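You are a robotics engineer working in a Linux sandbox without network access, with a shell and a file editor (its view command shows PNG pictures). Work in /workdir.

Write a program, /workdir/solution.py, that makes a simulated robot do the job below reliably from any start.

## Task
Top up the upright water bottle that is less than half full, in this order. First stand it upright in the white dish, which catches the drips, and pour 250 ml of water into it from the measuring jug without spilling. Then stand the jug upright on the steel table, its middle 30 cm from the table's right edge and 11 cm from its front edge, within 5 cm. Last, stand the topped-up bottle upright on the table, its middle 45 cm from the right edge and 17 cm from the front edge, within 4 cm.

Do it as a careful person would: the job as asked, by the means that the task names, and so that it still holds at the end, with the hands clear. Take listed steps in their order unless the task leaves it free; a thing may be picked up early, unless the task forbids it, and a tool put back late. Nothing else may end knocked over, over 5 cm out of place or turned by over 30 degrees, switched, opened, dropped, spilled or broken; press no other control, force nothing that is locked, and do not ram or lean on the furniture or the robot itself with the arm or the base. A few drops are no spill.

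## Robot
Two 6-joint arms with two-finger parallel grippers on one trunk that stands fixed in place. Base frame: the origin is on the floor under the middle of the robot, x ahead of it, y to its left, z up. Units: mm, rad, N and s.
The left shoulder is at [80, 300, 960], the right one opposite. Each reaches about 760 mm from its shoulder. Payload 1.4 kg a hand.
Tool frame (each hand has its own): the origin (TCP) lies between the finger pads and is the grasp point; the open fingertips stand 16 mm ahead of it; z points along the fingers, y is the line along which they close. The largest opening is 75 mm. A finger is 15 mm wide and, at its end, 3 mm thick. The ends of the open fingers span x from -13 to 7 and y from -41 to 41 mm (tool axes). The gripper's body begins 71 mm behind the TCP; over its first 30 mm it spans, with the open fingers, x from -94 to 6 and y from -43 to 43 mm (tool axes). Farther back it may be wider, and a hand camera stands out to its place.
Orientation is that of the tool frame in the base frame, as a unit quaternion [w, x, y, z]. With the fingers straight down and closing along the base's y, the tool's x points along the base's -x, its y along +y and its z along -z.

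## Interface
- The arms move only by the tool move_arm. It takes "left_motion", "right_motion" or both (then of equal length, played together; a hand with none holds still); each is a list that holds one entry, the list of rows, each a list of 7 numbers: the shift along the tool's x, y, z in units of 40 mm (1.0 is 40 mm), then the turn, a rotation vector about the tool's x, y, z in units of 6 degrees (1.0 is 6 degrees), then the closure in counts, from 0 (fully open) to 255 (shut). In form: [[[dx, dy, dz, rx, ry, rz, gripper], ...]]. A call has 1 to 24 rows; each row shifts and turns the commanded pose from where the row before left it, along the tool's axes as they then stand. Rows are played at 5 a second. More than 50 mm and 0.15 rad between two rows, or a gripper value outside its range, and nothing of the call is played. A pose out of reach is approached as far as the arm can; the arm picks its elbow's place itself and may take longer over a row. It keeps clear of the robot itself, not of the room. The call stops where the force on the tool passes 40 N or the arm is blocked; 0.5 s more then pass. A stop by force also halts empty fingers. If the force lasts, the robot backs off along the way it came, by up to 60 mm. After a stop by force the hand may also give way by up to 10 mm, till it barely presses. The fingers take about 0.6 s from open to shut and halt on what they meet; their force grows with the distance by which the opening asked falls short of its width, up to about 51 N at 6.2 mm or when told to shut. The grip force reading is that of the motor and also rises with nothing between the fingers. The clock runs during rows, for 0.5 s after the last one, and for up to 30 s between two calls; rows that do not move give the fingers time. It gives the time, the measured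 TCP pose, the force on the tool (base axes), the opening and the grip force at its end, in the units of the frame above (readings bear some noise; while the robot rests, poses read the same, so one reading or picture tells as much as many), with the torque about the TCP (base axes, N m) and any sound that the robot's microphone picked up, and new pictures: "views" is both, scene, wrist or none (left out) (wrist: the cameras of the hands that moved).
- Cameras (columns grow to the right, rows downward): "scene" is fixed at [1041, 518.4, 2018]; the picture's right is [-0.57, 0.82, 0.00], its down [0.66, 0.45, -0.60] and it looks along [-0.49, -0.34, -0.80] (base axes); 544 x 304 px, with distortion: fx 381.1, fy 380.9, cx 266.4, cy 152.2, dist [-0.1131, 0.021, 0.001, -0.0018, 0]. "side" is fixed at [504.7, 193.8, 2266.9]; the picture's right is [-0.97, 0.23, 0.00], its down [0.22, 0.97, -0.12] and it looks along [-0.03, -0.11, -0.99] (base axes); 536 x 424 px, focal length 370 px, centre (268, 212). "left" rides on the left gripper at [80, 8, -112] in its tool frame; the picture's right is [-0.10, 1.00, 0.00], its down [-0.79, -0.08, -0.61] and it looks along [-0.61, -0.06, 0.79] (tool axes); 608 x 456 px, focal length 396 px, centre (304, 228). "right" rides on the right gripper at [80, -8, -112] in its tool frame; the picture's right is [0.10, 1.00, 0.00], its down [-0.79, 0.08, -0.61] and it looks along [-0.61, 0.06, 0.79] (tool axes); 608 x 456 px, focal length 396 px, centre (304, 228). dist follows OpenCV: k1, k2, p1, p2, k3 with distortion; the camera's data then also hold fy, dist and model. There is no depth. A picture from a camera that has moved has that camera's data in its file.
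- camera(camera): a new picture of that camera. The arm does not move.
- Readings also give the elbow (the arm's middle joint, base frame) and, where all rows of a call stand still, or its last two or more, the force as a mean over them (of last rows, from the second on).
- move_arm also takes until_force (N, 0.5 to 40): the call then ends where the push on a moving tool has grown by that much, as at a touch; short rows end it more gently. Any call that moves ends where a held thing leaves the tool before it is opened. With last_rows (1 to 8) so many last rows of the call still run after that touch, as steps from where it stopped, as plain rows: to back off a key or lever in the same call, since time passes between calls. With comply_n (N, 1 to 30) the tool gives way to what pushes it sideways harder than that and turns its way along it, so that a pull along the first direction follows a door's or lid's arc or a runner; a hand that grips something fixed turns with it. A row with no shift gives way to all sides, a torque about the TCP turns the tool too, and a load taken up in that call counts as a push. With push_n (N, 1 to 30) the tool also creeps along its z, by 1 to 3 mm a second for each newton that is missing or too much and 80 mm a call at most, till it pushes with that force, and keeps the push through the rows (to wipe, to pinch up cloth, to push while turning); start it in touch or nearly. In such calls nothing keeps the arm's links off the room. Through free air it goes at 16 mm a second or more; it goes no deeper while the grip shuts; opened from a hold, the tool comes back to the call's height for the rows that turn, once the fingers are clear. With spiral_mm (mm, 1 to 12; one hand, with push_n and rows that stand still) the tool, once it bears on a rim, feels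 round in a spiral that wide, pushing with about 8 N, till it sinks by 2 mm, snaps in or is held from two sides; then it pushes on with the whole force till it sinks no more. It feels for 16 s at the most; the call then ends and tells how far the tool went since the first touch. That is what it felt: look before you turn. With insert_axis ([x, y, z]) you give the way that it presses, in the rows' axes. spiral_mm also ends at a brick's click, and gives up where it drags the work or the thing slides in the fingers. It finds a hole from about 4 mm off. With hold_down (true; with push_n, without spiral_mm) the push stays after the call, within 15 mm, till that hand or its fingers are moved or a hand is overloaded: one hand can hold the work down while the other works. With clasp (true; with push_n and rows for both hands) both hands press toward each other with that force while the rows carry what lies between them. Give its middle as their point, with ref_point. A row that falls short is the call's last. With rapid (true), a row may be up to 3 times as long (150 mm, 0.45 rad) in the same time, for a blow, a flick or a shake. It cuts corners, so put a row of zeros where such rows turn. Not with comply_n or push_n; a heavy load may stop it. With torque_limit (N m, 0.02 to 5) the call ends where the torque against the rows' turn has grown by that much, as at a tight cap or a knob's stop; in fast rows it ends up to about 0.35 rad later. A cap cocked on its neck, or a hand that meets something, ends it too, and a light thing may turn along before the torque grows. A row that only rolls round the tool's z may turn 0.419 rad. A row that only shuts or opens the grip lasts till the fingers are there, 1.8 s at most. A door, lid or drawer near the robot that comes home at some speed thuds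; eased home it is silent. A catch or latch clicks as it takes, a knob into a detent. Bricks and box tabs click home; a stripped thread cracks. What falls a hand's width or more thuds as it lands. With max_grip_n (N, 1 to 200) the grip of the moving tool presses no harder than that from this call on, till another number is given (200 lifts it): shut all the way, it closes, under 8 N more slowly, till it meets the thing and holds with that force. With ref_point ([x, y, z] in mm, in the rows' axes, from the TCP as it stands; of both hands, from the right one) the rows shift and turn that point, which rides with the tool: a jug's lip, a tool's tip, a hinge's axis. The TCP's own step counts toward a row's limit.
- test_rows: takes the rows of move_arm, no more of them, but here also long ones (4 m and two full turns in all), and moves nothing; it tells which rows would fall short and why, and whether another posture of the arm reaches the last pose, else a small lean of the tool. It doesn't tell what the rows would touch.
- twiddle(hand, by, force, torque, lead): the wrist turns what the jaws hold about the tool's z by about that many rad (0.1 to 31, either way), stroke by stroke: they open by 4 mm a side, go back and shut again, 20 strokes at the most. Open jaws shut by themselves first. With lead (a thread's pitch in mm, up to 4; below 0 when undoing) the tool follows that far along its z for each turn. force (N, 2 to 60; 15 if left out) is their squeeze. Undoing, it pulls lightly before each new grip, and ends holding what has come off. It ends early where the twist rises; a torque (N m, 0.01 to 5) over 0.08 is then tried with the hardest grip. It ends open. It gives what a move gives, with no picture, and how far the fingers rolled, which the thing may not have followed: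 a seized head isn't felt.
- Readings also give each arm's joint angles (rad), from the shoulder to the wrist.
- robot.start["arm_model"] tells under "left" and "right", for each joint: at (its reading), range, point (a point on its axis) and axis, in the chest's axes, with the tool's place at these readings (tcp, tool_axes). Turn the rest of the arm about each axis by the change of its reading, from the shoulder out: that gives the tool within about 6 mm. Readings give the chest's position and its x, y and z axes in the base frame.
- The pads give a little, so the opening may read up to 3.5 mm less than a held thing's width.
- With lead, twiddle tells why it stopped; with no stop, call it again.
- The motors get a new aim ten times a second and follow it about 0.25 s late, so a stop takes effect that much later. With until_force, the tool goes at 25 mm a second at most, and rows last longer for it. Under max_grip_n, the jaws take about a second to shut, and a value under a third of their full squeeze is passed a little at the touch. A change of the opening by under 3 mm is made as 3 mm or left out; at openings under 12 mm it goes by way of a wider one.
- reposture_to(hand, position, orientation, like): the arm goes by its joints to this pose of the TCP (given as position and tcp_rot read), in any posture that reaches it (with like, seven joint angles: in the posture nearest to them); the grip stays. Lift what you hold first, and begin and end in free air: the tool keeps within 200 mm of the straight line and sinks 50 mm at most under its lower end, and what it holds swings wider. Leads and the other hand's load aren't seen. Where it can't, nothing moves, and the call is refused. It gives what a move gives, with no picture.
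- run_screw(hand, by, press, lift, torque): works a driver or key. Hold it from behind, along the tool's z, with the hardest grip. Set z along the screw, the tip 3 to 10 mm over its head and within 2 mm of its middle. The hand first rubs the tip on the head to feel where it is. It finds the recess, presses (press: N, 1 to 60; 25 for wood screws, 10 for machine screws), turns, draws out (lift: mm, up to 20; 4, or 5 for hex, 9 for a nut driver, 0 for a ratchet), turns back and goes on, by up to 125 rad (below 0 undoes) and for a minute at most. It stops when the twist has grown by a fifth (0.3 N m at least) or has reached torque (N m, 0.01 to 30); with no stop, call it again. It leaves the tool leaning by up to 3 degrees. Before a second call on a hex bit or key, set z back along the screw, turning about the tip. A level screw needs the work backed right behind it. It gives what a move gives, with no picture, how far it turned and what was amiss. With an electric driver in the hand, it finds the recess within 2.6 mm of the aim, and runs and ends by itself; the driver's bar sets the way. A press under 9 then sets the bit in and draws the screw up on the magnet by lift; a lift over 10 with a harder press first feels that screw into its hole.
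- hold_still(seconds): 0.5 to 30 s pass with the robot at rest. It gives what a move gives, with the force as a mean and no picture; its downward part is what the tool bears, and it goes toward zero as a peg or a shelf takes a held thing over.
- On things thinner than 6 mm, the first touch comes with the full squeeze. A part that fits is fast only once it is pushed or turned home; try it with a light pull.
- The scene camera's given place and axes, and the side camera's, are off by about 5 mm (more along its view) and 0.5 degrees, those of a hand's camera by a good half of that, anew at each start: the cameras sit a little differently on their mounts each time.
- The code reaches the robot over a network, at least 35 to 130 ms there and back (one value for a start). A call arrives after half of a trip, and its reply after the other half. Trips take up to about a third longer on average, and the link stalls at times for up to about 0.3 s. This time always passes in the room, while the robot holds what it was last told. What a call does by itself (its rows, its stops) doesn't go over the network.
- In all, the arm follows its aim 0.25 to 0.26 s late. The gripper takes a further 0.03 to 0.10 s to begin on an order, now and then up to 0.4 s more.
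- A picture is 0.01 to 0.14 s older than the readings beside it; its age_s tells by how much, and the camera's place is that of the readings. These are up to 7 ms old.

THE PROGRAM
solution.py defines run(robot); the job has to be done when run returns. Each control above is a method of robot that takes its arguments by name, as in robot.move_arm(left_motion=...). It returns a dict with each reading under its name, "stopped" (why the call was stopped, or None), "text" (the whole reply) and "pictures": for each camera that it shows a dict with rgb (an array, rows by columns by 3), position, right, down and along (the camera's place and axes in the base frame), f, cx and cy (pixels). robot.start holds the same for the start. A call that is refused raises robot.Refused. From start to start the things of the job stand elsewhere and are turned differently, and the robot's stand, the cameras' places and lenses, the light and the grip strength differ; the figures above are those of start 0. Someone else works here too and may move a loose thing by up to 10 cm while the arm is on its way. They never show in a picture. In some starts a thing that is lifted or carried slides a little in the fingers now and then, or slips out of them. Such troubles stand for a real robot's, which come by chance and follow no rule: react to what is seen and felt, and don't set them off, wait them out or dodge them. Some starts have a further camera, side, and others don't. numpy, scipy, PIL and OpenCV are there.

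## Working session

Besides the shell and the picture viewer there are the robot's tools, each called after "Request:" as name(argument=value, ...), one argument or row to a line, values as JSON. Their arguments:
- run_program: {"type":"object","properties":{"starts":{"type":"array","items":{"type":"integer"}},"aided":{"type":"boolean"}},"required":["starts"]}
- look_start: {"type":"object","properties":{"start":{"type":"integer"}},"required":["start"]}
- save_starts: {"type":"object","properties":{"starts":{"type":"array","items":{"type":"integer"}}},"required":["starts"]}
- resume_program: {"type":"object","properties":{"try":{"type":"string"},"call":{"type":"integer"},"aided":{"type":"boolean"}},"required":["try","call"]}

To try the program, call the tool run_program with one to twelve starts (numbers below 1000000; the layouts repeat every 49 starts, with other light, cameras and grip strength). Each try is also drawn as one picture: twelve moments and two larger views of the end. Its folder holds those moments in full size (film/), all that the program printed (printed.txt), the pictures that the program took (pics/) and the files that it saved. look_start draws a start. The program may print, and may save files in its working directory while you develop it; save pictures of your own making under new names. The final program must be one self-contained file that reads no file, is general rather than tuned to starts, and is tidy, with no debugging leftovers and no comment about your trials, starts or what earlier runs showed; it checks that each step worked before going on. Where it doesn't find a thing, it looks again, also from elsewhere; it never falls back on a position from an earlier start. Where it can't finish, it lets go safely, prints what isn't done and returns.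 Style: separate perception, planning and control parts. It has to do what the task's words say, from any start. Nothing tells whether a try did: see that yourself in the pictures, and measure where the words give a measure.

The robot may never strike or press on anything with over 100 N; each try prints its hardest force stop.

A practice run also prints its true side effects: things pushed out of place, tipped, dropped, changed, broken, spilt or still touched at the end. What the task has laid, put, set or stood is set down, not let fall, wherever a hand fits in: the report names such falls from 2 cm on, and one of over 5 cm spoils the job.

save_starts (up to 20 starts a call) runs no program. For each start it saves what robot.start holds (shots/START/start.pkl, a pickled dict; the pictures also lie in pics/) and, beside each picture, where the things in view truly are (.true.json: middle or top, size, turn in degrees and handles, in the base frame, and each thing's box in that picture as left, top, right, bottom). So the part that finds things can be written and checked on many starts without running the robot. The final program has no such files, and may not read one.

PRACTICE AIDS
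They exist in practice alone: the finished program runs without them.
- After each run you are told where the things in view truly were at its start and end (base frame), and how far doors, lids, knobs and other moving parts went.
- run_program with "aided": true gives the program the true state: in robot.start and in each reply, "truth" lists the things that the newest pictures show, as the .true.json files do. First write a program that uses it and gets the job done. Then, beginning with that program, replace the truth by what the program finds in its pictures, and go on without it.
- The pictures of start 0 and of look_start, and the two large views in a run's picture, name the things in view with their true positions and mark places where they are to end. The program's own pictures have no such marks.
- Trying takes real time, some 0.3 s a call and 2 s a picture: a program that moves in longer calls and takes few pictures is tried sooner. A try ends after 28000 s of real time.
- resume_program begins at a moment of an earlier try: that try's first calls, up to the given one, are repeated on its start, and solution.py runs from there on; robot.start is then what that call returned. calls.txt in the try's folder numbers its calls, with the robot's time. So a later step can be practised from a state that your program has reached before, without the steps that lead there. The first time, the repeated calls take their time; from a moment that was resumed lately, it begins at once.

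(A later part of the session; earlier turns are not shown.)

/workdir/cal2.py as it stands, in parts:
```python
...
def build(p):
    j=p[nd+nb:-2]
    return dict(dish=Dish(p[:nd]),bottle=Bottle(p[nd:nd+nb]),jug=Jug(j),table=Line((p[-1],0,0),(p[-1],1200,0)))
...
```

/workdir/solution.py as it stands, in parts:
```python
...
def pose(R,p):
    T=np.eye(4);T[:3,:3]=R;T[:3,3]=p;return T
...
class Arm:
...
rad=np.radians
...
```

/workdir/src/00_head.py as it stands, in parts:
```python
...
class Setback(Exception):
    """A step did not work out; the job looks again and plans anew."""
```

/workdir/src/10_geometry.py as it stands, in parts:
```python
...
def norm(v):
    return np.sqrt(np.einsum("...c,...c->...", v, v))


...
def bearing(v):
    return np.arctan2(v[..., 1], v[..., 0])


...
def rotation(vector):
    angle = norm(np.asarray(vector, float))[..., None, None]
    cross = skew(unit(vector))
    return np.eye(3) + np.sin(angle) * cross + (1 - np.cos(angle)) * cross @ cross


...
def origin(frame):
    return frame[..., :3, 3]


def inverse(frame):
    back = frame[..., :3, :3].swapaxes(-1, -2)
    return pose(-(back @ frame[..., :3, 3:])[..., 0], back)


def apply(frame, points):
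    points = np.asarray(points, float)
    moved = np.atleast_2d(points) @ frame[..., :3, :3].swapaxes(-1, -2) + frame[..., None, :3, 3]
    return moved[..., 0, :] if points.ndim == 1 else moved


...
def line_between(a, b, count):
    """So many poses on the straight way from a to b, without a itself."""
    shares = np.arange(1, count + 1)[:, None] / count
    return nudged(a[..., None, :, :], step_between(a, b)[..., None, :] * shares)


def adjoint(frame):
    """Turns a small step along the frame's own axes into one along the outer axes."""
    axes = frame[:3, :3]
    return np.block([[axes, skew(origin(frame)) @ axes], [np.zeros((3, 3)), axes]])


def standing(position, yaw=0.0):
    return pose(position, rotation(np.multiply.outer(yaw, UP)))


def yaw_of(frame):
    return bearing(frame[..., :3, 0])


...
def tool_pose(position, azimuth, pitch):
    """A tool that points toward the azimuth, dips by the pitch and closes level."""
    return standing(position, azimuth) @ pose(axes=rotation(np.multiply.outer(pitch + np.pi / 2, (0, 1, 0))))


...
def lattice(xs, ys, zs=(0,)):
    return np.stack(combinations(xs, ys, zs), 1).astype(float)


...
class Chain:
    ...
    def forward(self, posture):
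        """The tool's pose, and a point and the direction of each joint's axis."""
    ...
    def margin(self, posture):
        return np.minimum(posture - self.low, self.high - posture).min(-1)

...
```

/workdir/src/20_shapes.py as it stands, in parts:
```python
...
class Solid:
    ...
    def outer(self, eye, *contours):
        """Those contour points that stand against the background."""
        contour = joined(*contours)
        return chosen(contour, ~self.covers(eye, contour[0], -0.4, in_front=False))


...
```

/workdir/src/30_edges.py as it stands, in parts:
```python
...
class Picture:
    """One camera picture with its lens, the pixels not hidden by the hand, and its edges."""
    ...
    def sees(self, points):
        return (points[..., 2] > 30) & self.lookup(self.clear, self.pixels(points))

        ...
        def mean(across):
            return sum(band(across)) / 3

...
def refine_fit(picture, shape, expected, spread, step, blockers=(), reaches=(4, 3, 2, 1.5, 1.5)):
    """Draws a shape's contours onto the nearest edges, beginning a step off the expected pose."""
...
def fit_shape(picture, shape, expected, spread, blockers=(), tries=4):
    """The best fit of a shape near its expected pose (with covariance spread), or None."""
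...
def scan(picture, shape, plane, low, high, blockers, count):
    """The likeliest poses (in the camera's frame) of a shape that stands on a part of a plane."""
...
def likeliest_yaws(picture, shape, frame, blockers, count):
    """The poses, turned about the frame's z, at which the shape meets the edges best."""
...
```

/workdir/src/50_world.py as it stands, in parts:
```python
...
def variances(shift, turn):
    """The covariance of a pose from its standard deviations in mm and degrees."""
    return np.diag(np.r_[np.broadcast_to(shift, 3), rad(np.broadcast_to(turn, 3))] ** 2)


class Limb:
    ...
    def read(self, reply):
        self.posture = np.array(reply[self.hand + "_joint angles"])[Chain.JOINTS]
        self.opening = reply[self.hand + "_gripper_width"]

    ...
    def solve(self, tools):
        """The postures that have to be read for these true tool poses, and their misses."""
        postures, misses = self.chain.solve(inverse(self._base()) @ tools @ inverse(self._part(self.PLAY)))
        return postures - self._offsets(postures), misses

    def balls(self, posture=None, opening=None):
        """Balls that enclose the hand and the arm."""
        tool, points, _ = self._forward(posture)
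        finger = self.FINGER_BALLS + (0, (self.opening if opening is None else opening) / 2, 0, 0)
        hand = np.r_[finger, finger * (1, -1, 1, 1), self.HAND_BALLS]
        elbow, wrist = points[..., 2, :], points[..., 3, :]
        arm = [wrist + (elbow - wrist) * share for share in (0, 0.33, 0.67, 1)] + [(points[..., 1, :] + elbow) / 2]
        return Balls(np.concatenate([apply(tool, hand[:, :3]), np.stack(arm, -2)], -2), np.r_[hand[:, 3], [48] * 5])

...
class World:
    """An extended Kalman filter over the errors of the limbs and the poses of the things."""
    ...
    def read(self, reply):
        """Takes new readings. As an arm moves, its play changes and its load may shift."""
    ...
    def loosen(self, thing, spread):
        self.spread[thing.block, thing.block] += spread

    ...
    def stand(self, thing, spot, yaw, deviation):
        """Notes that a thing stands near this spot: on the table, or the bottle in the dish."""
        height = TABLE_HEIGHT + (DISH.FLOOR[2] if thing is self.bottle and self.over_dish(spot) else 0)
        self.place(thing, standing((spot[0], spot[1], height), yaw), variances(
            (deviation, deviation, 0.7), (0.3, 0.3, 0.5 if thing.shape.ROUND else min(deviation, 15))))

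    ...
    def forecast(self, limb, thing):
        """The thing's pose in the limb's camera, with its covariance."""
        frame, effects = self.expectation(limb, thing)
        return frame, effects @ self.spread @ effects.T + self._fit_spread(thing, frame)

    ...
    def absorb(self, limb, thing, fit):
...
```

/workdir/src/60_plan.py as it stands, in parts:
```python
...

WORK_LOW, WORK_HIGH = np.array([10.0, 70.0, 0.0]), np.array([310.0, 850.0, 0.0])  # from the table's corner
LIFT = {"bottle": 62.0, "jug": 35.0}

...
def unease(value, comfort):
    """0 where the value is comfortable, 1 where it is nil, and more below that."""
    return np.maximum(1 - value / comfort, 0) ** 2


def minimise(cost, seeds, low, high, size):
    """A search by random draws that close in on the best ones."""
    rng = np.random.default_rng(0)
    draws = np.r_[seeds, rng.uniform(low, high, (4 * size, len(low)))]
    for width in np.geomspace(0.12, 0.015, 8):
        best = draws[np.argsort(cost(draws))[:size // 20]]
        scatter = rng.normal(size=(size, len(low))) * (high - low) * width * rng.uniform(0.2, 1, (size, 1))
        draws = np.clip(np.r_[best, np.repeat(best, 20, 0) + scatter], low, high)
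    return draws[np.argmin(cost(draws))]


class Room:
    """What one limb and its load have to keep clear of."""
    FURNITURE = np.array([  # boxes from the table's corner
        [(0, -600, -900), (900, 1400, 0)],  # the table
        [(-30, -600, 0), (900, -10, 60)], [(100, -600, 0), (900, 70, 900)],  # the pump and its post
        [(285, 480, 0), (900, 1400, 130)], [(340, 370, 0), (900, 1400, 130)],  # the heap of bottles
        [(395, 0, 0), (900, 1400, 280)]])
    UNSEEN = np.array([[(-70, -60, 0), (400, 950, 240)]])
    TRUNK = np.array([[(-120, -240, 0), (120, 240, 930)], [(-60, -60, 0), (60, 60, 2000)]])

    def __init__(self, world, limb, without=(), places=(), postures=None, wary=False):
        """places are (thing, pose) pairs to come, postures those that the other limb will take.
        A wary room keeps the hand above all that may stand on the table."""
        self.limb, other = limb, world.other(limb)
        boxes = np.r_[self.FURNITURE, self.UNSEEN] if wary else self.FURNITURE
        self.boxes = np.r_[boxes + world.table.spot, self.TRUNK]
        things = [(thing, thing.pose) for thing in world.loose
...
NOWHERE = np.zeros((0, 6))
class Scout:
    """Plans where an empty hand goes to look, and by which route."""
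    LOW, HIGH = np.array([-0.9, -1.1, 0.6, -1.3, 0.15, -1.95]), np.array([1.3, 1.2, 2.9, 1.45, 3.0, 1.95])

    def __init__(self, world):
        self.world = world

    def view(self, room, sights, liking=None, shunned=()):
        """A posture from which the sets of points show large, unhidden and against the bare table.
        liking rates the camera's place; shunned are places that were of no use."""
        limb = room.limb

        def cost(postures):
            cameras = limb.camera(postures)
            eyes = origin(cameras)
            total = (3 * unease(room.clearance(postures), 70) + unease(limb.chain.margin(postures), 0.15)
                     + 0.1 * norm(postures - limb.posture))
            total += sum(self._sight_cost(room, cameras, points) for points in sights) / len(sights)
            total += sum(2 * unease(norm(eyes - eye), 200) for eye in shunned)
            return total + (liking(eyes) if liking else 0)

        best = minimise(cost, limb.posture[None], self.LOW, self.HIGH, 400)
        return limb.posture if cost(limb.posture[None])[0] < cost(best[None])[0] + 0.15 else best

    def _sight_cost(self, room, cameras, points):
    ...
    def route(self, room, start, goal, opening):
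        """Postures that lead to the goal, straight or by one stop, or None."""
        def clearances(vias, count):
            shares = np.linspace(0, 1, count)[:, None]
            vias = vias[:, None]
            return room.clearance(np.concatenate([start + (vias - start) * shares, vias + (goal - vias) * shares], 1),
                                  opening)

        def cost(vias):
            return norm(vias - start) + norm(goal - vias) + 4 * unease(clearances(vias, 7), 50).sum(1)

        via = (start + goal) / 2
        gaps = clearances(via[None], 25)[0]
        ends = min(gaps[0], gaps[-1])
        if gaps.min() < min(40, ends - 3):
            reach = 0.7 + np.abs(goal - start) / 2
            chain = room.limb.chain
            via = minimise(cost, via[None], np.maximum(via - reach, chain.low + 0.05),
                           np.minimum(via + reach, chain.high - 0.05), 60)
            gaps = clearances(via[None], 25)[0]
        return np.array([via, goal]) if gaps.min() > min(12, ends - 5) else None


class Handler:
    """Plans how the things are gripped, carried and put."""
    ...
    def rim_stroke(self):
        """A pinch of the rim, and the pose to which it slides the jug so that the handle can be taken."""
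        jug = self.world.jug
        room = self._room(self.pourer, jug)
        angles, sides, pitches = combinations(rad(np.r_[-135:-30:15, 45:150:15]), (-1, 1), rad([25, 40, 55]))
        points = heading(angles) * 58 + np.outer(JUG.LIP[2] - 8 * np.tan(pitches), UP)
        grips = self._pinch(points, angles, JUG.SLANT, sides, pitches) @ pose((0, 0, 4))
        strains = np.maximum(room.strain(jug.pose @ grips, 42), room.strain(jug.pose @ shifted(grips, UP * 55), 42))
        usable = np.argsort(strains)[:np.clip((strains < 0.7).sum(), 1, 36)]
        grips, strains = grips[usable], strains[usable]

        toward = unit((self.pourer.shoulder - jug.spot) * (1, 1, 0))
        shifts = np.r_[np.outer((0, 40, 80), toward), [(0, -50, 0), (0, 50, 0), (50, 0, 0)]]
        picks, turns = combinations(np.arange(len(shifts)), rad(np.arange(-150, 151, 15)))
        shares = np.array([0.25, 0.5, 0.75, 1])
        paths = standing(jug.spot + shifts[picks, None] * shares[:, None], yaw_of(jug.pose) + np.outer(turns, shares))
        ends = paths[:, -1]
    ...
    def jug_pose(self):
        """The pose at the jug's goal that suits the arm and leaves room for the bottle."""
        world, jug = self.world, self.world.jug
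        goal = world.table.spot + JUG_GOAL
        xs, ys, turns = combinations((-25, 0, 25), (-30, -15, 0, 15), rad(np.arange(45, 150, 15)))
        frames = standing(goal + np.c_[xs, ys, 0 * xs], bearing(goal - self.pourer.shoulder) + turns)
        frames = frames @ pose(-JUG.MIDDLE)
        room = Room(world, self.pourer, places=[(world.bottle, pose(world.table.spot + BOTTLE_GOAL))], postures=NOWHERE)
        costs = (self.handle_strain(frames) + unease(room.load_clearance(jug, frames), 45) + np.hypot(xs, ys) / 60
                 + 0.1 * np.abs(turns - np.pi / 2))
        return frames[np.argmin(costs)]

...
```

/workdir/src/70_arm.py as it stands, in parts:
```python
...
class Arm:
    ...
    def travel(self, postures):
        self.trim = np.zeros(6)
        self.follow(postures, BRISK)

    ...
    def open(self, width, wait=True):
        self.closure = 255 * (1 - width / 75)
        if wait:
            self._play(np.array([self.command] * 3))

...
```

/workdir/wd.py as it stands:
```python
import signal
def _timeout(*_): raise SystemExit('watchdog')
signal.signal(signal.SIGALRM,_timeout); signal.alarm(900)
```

```bash
cd /workdir; python3 - <<'E'
s=open('/workdir/src/60_plan.py').read()
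s=s.replace("(-1, 1), rad([25, 40, 55]))","(-1, 1), rad([15, 25, 40, 55]))")
s=s.replace("        usable = np.argsort(strains)","        strains += 0.4 * (pitches < rad(20))\n        usable = np.argsort(strains)")
s=s.replace("room = Room(world, self.pourer, places=[(world.bottle, pose(world.table.spot + BOTTLE_GOAL))], postures=NOWHERE)","room = Room(world, self.pourer, [jug], [(world.bottle, pose(world.table.spot + BOTTLE_GOAL))], NOWHERE)")
s=s.replace('''WORK_LOW, WORK_HIGH = np.array([10.0, 70.0, 0.0]), np.array([310.0, 850.0, 0.0])  # from the table's corner
''','')
open('/workdir/src/60_plan.py','w').write(s)
E
cat > src/55_lookout.py <<'E'
WORK_LOW, WORK_HIGH = np.array([10.0, 70.0, 0.0]), np.array([310.0, 850.0, 0.0])  # from the table's corner


def rating(fit):
    return fit.score * min(fit.share / 0.6, 1) ** 0.5 if fit else -1


class Lookout:
    """Brings the world up to date with pictures from the hand cameras."""
    FAIR = {"dish": 0.25, "bottle": 0.2, "jug": 0.18}  # ratings of a fit that is believed
    SURE = {"dish": 0.38, "bottle": 0.3, "jug": 0.3}  # and of one that needs no search for a better
    NUDGE = 130.0  # how far from its place a thing is sought again

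    def __init__(self, robot, world):
        self.robot, self.world = robot, world

    def picture(self, limb):
        return Picture(limb.hand, self.robot.camera(camera=limb.hand)["pictures"][limb.hand], limb.opening)

    def blockers(self, limb, thing):
        world, back = self.world, inverse(limb.camera())
        opaque = [other for other in (world.dish, world.bottle) if other.found and other is not thing]
        return [(world.other(limb).balls(), back)] + [(other.shape, back @ other.pose) for other in opaque]

    def in_view(self, limb, picture, thing):
        return picture.sees(apply(inverse(limb.camera()) @ thing.pose, thing.shape.skin)).mean()

    def track(self, limb, picture, thing, quick=False):
        """Refines a thing's pose where it is expected. Tells whether it was seen there."""
        fit = self._fit_in_place(limb, picture, thing, quick)
        if rating(fit) > self.FAIR[thing.name]:
            self.world.absorb(limb, thing, fit)
        return rating(fit) > self.FAIR[thing.name]

    def locate(self, limb, picture, thing):
        """Like track, but also finds a thing that is new, has been moved or has slid in the fingers."""
        world = self.world
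        if thing.found and self.in_view(limb, picture, thing) < 0.3:
            return False
        fit = self._fit_in_place(limb, picture, thing) if thing.found else None
        if rating(fit) < self.SURE[thing.name] or not (thing.shape.ROUND or thing.holder):
            other = self._fit_slid(limb, picture, thing) if thing.holder else self._search(limb, picture, thing)
            if rating(other) > max(rating(fit) + 0.04, self.FAIR[thing.name] + 0.03):
                fit = other
                self._restart(limb, thing, fit)
        if rating(fit) > self.FAIR[thing.name]:
            world.absorb(limb, thing, fit)
        return rating(fit) > self.FAIR[thing.name]

    def _fit_in_place(self, limb, picture, thing, quick=False):
        frame, spread = self.world.forecast(limb, thing)
        blockers = self.blockers(limb, thing)
        if quick:
            return refine_fit(picture, thing.shape, frame, spread, np.zeros(6), blockers)
        return fit_shape(picture, thing.shape, frame, spread, blockers, tries=3)

    def _slide(self, thing):
        """The covariance of a held thing's slide, which turns it about the fingers."""
        lever = adjoint(inverse(thing.frame))
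        return lever @ variances((6, 1, 6), (3, 7, 5)) @ lever.T

    def _fit_slid(self, limb, picture, thing):
        frame, spread = self.world.forecast(limb, thing)
        return fit_shape(picture, thing.shape, frame, spread + self._slide(thing), self.blockers(limb, thing), tries=5)

    def _search(self, limb, picture, thing):
        world, blockers = self.world, self.blockers(limb, thing)
        low, high = world.table.spot + WORK_LOW, world.table.spot + WORK_HIGH
        if thing.found:
            low, high = np.maximum(low, thing.spot - self.NUDGE), np.minimum(high, thing.spot + self.NUDGE)
        shape = BARE_JUG if thing is world.jug else thing.shape
        plane = inverse(limb.camera()) @ pose(UP * TABLE_HEIGHT)
        turn = np.degrees(np.sqrt(np.linalg.eigvalsh(world.forecast(limb, world.table)[1][3:, 3:]).max()))
        fits = []
        for frame in scan(picture, shape, plane, low, high, blockers, 4):
            spread = variances(3, (turn, turn, 0.1))
            spread[:3, :3] += np.outer(*[origin(inverse(frame)) * 0.02] * 2)
            fits.append(fit_shape(picture, shape, frame, spread, blockers, tries=2))
        fit = max(fits, key=rating, default=None)
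        if fit and thing is world.jug:
            fit = max((fit_shape(picture, JUG, frame, variances(2, (1, 1, 4)), blockers, tries=1)
                       for frame in likeliest_yaws(picture, JUG, fit.frame, blockers, 3)), key=rating)
        return fit

    def _restart(self, limb, thing, fit):
        """Lets go of the earlier estimate of a thing's pose."""
        if thing.holder:
            self.world.loosen(thing, self._slide(thing))
        else:
            frame = limb.camera() @ fit.frame
            self.world.stand(thing, origin(frame), yaw_of(frame), 40)


E
cat > src/80_skills.py <<'E'
# ======================================================================================
# Control: looking, taking, carrying and putting down
# ======================================================================================

class Hands:
    """The two arms at work: one handles a thing while the other one's camera watches."""

    def __init__(self, robot, world):
        self.world = world
        self.lookout, self.scout, self.handler = Lookout(robot, world), Scout(world), Handler(world)
        self.arms = {limb: Arm(robot, world, limb) for limb in world.limbs.values()}
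        self.grips = {}  # of the limbs whose fingers are at a thing

    def rise(self):
        """Brings both hands up from beside the table's front edge."""
        for limb, arm in self.arms.items():
            tool = limb.chain.forward(limb.posture)[0]
            raised = pose(origin(tool) + (-20, 0, 200), rotation((0, -0.6, 0)) @ tool[:3, :3])
            arm.travel(limb.chain.solve(line_between(tool, raised, 6))[0])

    def go(self, limb, posture, opening=75.0, wary=False):
        arm = self.arms[limb]
        if norm(posture - limb.posture) < 0.02:
            return
        route = self.scout.route(Room(self.world, limb, wary=wary), limb.posture, posture, opening)
        if route is None:
            raise Setback(f"there is no free way for the {limb.hand} hand")
        arm.open(opening, wait=False)
        arm.travel(route)


E
cat > ex8.py <<'E'
def run(robot):
    import json,time,pickle
    world=World(robot.start);H=Hands(robot,world);L,R=world.limbs['left'],world.limbs['right']
    H.rise();n=0
    def shot(limb,tag):
        d=robot.camera(camera=limb.hand)['pictures'][limb.hand]
        pickle.dump(dict(d=d,hand=limb.hand,q={h:l.posture for h,l in world.limbs.items()},w=limb.opening),open(f'{tag}.pkl','wb'))
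        print(tag,origin(limb.camera()).round(),limb.posture.round(2),np.degrees(limb.posture-H.arms[limb].goal).round(1))
    def view(limb,pts,tag,liking=None):
        t=time.time();q=H.scout.view(Room(world,limb,wary=True),[pts],liking);t=time.time()-t
        H.go(limb,q,wary=True);shot(limb,tag)
    view(R,lattice((410,480,550,620,700),(-610,-560,-500,-440),(890,)),'a')
    view(R,lattice((450,560,670,780),(-400,-250,-100),(890,1030)),'b')
    view(L,lattice((450,550,650,750),(-110,50,210),(890,1050)),'c')
    view(R,lattice((410,480,550,620),(-610,-560,-500,-440),(890,)),'d',lambda e:np.abs(e[:,0]-520)/100+np.abs(e[:,1]+380)/200)
    view(R,lattice((450,560,670,780),(-150,0,150),(890,1030)),'e')
    view(L,lattice((450,550,650,750),(-350,-200,-50),(890,1030)),'f')
    if robot.start['left_position'][0]<330:
      for w in (42,25,10):
        for limb in (L,R): H.arms[limb].open(w);shot(limb,f'w{w}{limb.hand}')
E
cat > build.sh <<'E'
#!/bin/bash
# ./build.sh [extra dev files]  -> solution.py ; with no args the final file
cd /workdir
if [ $# -eq 0 ]; then cat src/*.py > solution.py; else cat wd.py src/*.py "$@" > solution.py; fi
python3 -m py_compile solution.py && wc -l solution.py
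E
chmod +x build.sh; ./build.sh ex8.py
cat > mock0.py <<'E'
import sys,os,runpy,time
from mock import *
class M(Mock):
    def camera(s,camera): return s.start
os.makedirs('/tmp/mock',exist_ok=True);os.chdir('/tmp/mock')
for n in sys.argv[1:]:
    t=time.time();m=M(int(n));runpy.run_path('/workdir/solution.py')['run'](m);print('done',n,m.n,'calls',round(time.time()-t,1),'s',m.r['clock'])
E
timeout 200 python3 mock0.py 0 14; timeout 500 python3 t11.py | cut -d'|' -f1-6 | sed 's/neck.*pour 78//; s/| dish.*//' | head -8
```

```text
1485 solution.py
a [ 182. -461.  966.] [-0.9  -0.36  2.42  0.11  1.24 -0.13] [-0.   0.   0.  -0.  -0.1  0.1]
b [ 178. -404. 1291.] [ 0.3  -0.63  1.64  1.16  2.01 -1.3 ] [-0.1 -0.1  0.  -0.  -0.1 -0. ]
c [ 184.  249. 1171.] [ 0.46 -0.31  1.54  1.18  1.58 -0.  ] [-0.1  0.  -0.   0.  -0.2 -0. ]
d [ 450. -371. 1348.] [ 0.14  0.35  0.79  1.38  2.19 -1.91] [-0.  -0.  -0.1  0.  -0.1 -0. ]
e [ 258. -165. 1413.] [ 1.1  -0.11  1.2   1.06  2.5  -1.82] [ 0.  -0.1 -0.  -0.   0.1 -0. ]
f [ 129.  247. 1052.] [ 0.25 -0.86  2.3   0.69  1.13  0.16] [-0.2  0.  -0.   0.1 -0.2 -0. ]
w42left [ 129.  247. 1052.] [ 0.25 -0.86  2.3   0.69  1.13  0.16] [-0.2  0.  -0.   0.1 -0.2 -0. ]
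w42right [ 258. -165. 1413.] [ 1.1  -0.11  1.2   1.06  2.5  -1.82] [ 0.  -0.1 -0.  -0.   0.1 -0. ]
w25left [ 129.  247. 1052.] [ 0.25 -0.86  2.3   0.69  1.13  0.16] [-0.2  0.  -0.   0.1 -0.2 -0. ]
w25right [ 258. -165. 1413.] [ 1.1  -0.11  1.2   1.06  2.5  -1.82] [ 0.  -0.1 -0.  -0.   0.1 -0. ]
w10left [ 129.  247. 1052.] [ 0.25 -0.86  2.3   0.69  1.13  0.16] [-0.2  0.  -0.   0.1 -0.2 -0. ]
w10right [ 258. -165. 1413.] [ 1.1  -0.11  1.2   1.06  2.5  -1.82] [ 0.  -0.1 -0.  -0.   0.1 -0. ]
done 0 14 calls 1.1 s 15.199999999999978
a [ 188. -411.  927.] [-0.68 -0.69  2.8  -0.24  1.53  0.  ] [ 0.1 -0.   0.1 -0.2  0.   0.1]
b [ 179. -368. 1022.] [-0.19 -0.77  2.4   0.56  1.29 -0.45] [ 0.1 -0.1  0.2 -0.2  0.1  0.1]
c [ 248.  410. 1288.] [-0.89 -0.35  2.    1.25  0.18  1.88] [-0.   0.2 -0.1  0.4  0.1 -0.3]
d [ 429. -366. 1351.] [ 0.17  0.26  0.89  1.35  2.2  -1.86] [ 0.  -0.2  0.3 -0.2  0.   0. ]
e [ 252. -213. 1405.] [ 1.03 -0.25  1.31  1.03  2.43 -1.78] [ 0.1 -0.1  0.2 -0.2  0.1  0. ]
f [ 282.  303. 1318.] [-0.37 -0.27  1.84  1.3   0.18  1.81] [-0.1  0.2 -0.1  0.4 -0.  -0.3]
done 14 8 calls 1.2 s 17.19999999999997
 0 dish 562 move [0. 0.]  0.00 | h113 10.00 rim p25 sh0 | h-142 0.01 | jug [0. 0.] h-82 0.00 
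 1 dish 645 move [ -8. -80.]  0.00 | h-58 10.00 rim p15 sh0 | h-73 0.02 | jug [0. 0.] h-78 0.00 
 2 dish 612 move [ -3. -20.]  0.00 | h91 10.00 rim p15 sh40 | h46 10.00 rim p15 sh0 | h-14 10.00 rim p25 sh80 | jug [0. 0.] h-83 0.00 
 3 dish 632 move [-21. -28.]  0.02 | h77 10.00 rim p15 sh40 | h-28 0.34 | jug [0. 0.] h-83 0.00 
 4 dish 525 move [0. 0.]  0.00 | h-56 10.00 rim p25 sh0 | h-86 0.00 | jug [0. 0.] h-88 0.00 
 5 dish 581 move [0. 0.]  0.00 | h50 10.00 rim p25 sh40 | h-55 0.02 | jug [0. 0.] h-82 0.00 
 6 dish 710 move [-97. -52.]  0.01 | h122 10.00 rim p15 sh80 | h-148 0.01 | jug [0. 0.] h-78 0.00 
 7 dish 617 move [-16. -12.]  0.00 | h-115 0.00 | jug [0. 0.] h-77 0.00 
```

```bash
cd /workdir; python3 - <<'E'
s=open('/workdir/src/60_plan.py').read()
s=s.replace('''def minimise(cost, seeds, low, high, size):
    """A search by random draws that close in on the best ones."""
    rng = np.random.default_rng(0)
    draws = np.r_[seeds, rng.uniform(low, high, (4 * size, len(low)))]
    for width in np.geomspace(0.12, 0.015, 8):
        best = draws[np.argsort(cost(draws))[:size // 20]]
        scatter = rng.normal(size=(size, len(low))) * (high - low) * width * rng.uniform(0.2, 1, (size, 1))
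        draws = np.clip(np.r_[best, np.repeat(best, 20, 0) + scatter], low, high)
    return draws[np.argmin(cost(draws))]
''','''def best_posture(cost, draws, width, size):
    """A search by random draws that close in on the best ones."""
    rng = np.random.default_rng(0)
    for spread in np.geomspace(width, width / 5, 7):
        best = draws[np.argsort(cost(draws))[:size // 12]]
        parents = np.repeat(best, 12, 0)
        strides = rng.normal(size=(len(parents), 1)) * 0.3 * (rng.permutation(parents) - parents)
        draws = np.r_[best, parents + strides + rng.normal(size=parents.shape) * spread]
    return draws[np.argmin(cost(draws))]
''')
s=s.replace('''    LOW, HIGH = np.array([-0.9, -1.1, 0.6, -1.3, 0.15, -1.95]), np.array([1.3, 1.2, 2.9, 1.45, 3.0, 1.95])
''','')
s=s.replace('''        best = minimise(cost, limb.posture[None], self.LOW, self.HIGH, 400)
        return limb.posture if cost(limb.posture[None])[0] < cost(best[None])[0] + 0.15 else best
''','''        best = best_posture(cost, self._aimed_postures(limb, np.concatenate(sights).mean(0)), 0.06, 360)
        return limb.posture if cost(limb.posture[None])[0] < cost(best[None])[0] + 0.15 else best

    @staticmethod
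    def _aimed_postures(limb, target):
        """Random postures that have the target in the clear part of the picture."""
        rng = np.random.default_rng(0)
        azimuths, dips, rolls, distances, offsets = rng.uniform(
            (-1.6, 0.1, -2.1, 260, 0.1), (1.6, 1.4, 2.1, 560, 0.45), (2500, 5)).T
        sights = tool_pose(target, bearing(target - limb.shoulder) + azimuths, dips)
        cameras = (sights @ standing(np.outer(-distances, UP), rolls + np.pi / 2)
                   @ pose(axes=rotation(np.outer(offsets, (-1, 0, 0)))))
        postures, misses = limb.chain.solve(cameras @ inverse(limb.mount))
        return np.r_[[limb.posture], postures[(misses < 30) & (limb.chain.margin(postures) > -0.15)]]
''')
s=s.replace('''            return norm(vias - start) + norm(goal - vias) + 4 * unease(clearances(vias, 7), 50).sum(1)
''','''            return (norm(vias - start) + norm(goal - vias) + 4 * unease(clearances(vias, 7), 50).sum(1)
                    + 10 * unease(room.limb.chain.margin(vias), 0.1))
''')
s=s.replace('''            reach = 0.7 + np.abs(goal - start) / 2
            chain = room.limb.chain
            via = minimise(cost, via[None], np.maximum(via - reach, chain.low + 0.05),
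                           np.minimum(via + reach, chain.high - 0.05), 60)
''','''            scatter = np.random.default_rng(0).normal(size=(250, 6)) * (0.3 + np.abs(goal - start) / 3)
            via = best_posture(cost, via + scatter, 0.15, 60)
''')
s=s.replace("TRUNK = np.array([[(-120, -240, 0), (120, 240, 930)], [(-60, -60, 0), (60, 60, 2000)]])","TRUNK = np.array([[(-120, -370, 0), (130, 370, 1000)], [(-60, -60, 0), (60, 60, 2000)]])")
open('/workdir/src/60_plan.py','w').write(s)
s=open('/workdir/src/50_world.py').read()
s=s.replace(" for share in (0, 0.33, 0.67, 1)] + [(points[..., 1, :] + elbow) / 2]"," for share in (0, 0.33, 0.67, 1)]").replace("[48] * 5","[48] * 4")
open('/workdir/src/50_world.py','w').write(s)
E
./build.sh ex8.py; timeout 200 python3 mock0.py 0 14 2 | grep -v ^w
```

```text
1495 solution.py
a [ 184. -523.  977.] [-1.   -0.17  2.18  0.41  0.76 -0.66] [-0.   0.   0.  -0.1 -0.1  0.1]
b [ 178. -429. 1221.] [ 0.03 -0.83  2.02  0.84  1.76 -1.4 ] [-0.2 -0.1  0.  -0.  -0.2 -0. ]
c [ 178.  222. 1183.] [ 0.62 -0.24  1.43  1.25  1.76  0.12] [-0.1 -0.   0.   0.  -0.2 -0. ]
d [ 353. -382. 1330.] [-0.72 -0.07  1.26  1.33  1.1   1.92] [-0.1 -0.  -0.   0.  -0.2 -0. ]
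e [ 180. -165. 1140.] [ 0.8  -0.22  1.61  1.02  1.89  0.27] [ 0.  -0.1 -0.  -0.   0.  -0. ]
f [ 220.  204. 1186.] [ 0.86 -0.19  1.44  1.14  1.7  -0.37] [-0.1 -0.  -0.   0.  -0.2 -0. ]
done 0 15 calls 1.4 s 22.199999999999953
a [ 185. -553.  959.] [-1.07  0.01  2.08  0.43  0.69 -0.7 ] [ 0.  -0.   0.2 -0.2 -0.1  0.1]
b [ 188. -394. 1135.] [-0.29 -0.43  1.77  1.08  1.24 -0.59] [ 0.  -0.1  0.2 -0.2  0.   0.1]
c [ 189.  242. 1182.] [ 0.52 -0.25  1.45  1.22  1.68  0.01] [-0.1  0.1 -0.1  0.1 -0.2 -0. ]
d [ 355. -384. 1333.] [-0.73  0.02  1.12  1.38  1.12  1.79] [-0.  -0.2  0.3 -0.2 -0.1  0. ]
e [ 138. -146. 1207.] [ 0.64 -0.3   1.42  1.28  1.7   0.82] [ 0.1 -0.1  0.2 -0.2  0.1  0.1]
f [ 170.  115. 1171.] [ 0.9  -0.13  1.41  1.01  1.63  0.33] [-0.1  0.  -0.1  0.1 -0.2  0. ]
done 14 8 calls 1.3 s 16.199999999999974
a [ 185. -554.  976.] [-1.01 -0.04  2.06  0.48  0.81 -0.75] [ 0.   0.  -0.1  0.1  0.1 -0. ]
b [ 178. -421. 1132.] [-0.48 -0.4   1.74  1.17  1.06 -0.75] [ 0.   0.1 -0.1  0.   0.1 -0. ]
c [ 278.  329. 1338.] [ 0.48 -0.6   1.75  0.77  1.81 -1.89] [ 0.  -0.1  0.   0.  -0.1 -0.1]
d [ 363. -388. 1342.] [-0.72  0.02  1.09  1.37  1.15  1.89] [ 0.   0.1 -0.2  0.1  0.1 -0. ]
e [ 146. -147. 1214.] [ 0.6  -0.25  1.35  1.32  1.67  0.79] [-0.1  0.1 -0.1  0.  -0.  -0.1]
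f [ 288.  293. 1274.] [ 0.66 -0.53  1.76  0.76  1.79 -1.47] [ 0.1 -0.1  0.   0.  -0.  -0.1]
done 2 8 calls 1.4 s 18.799999999999965
```

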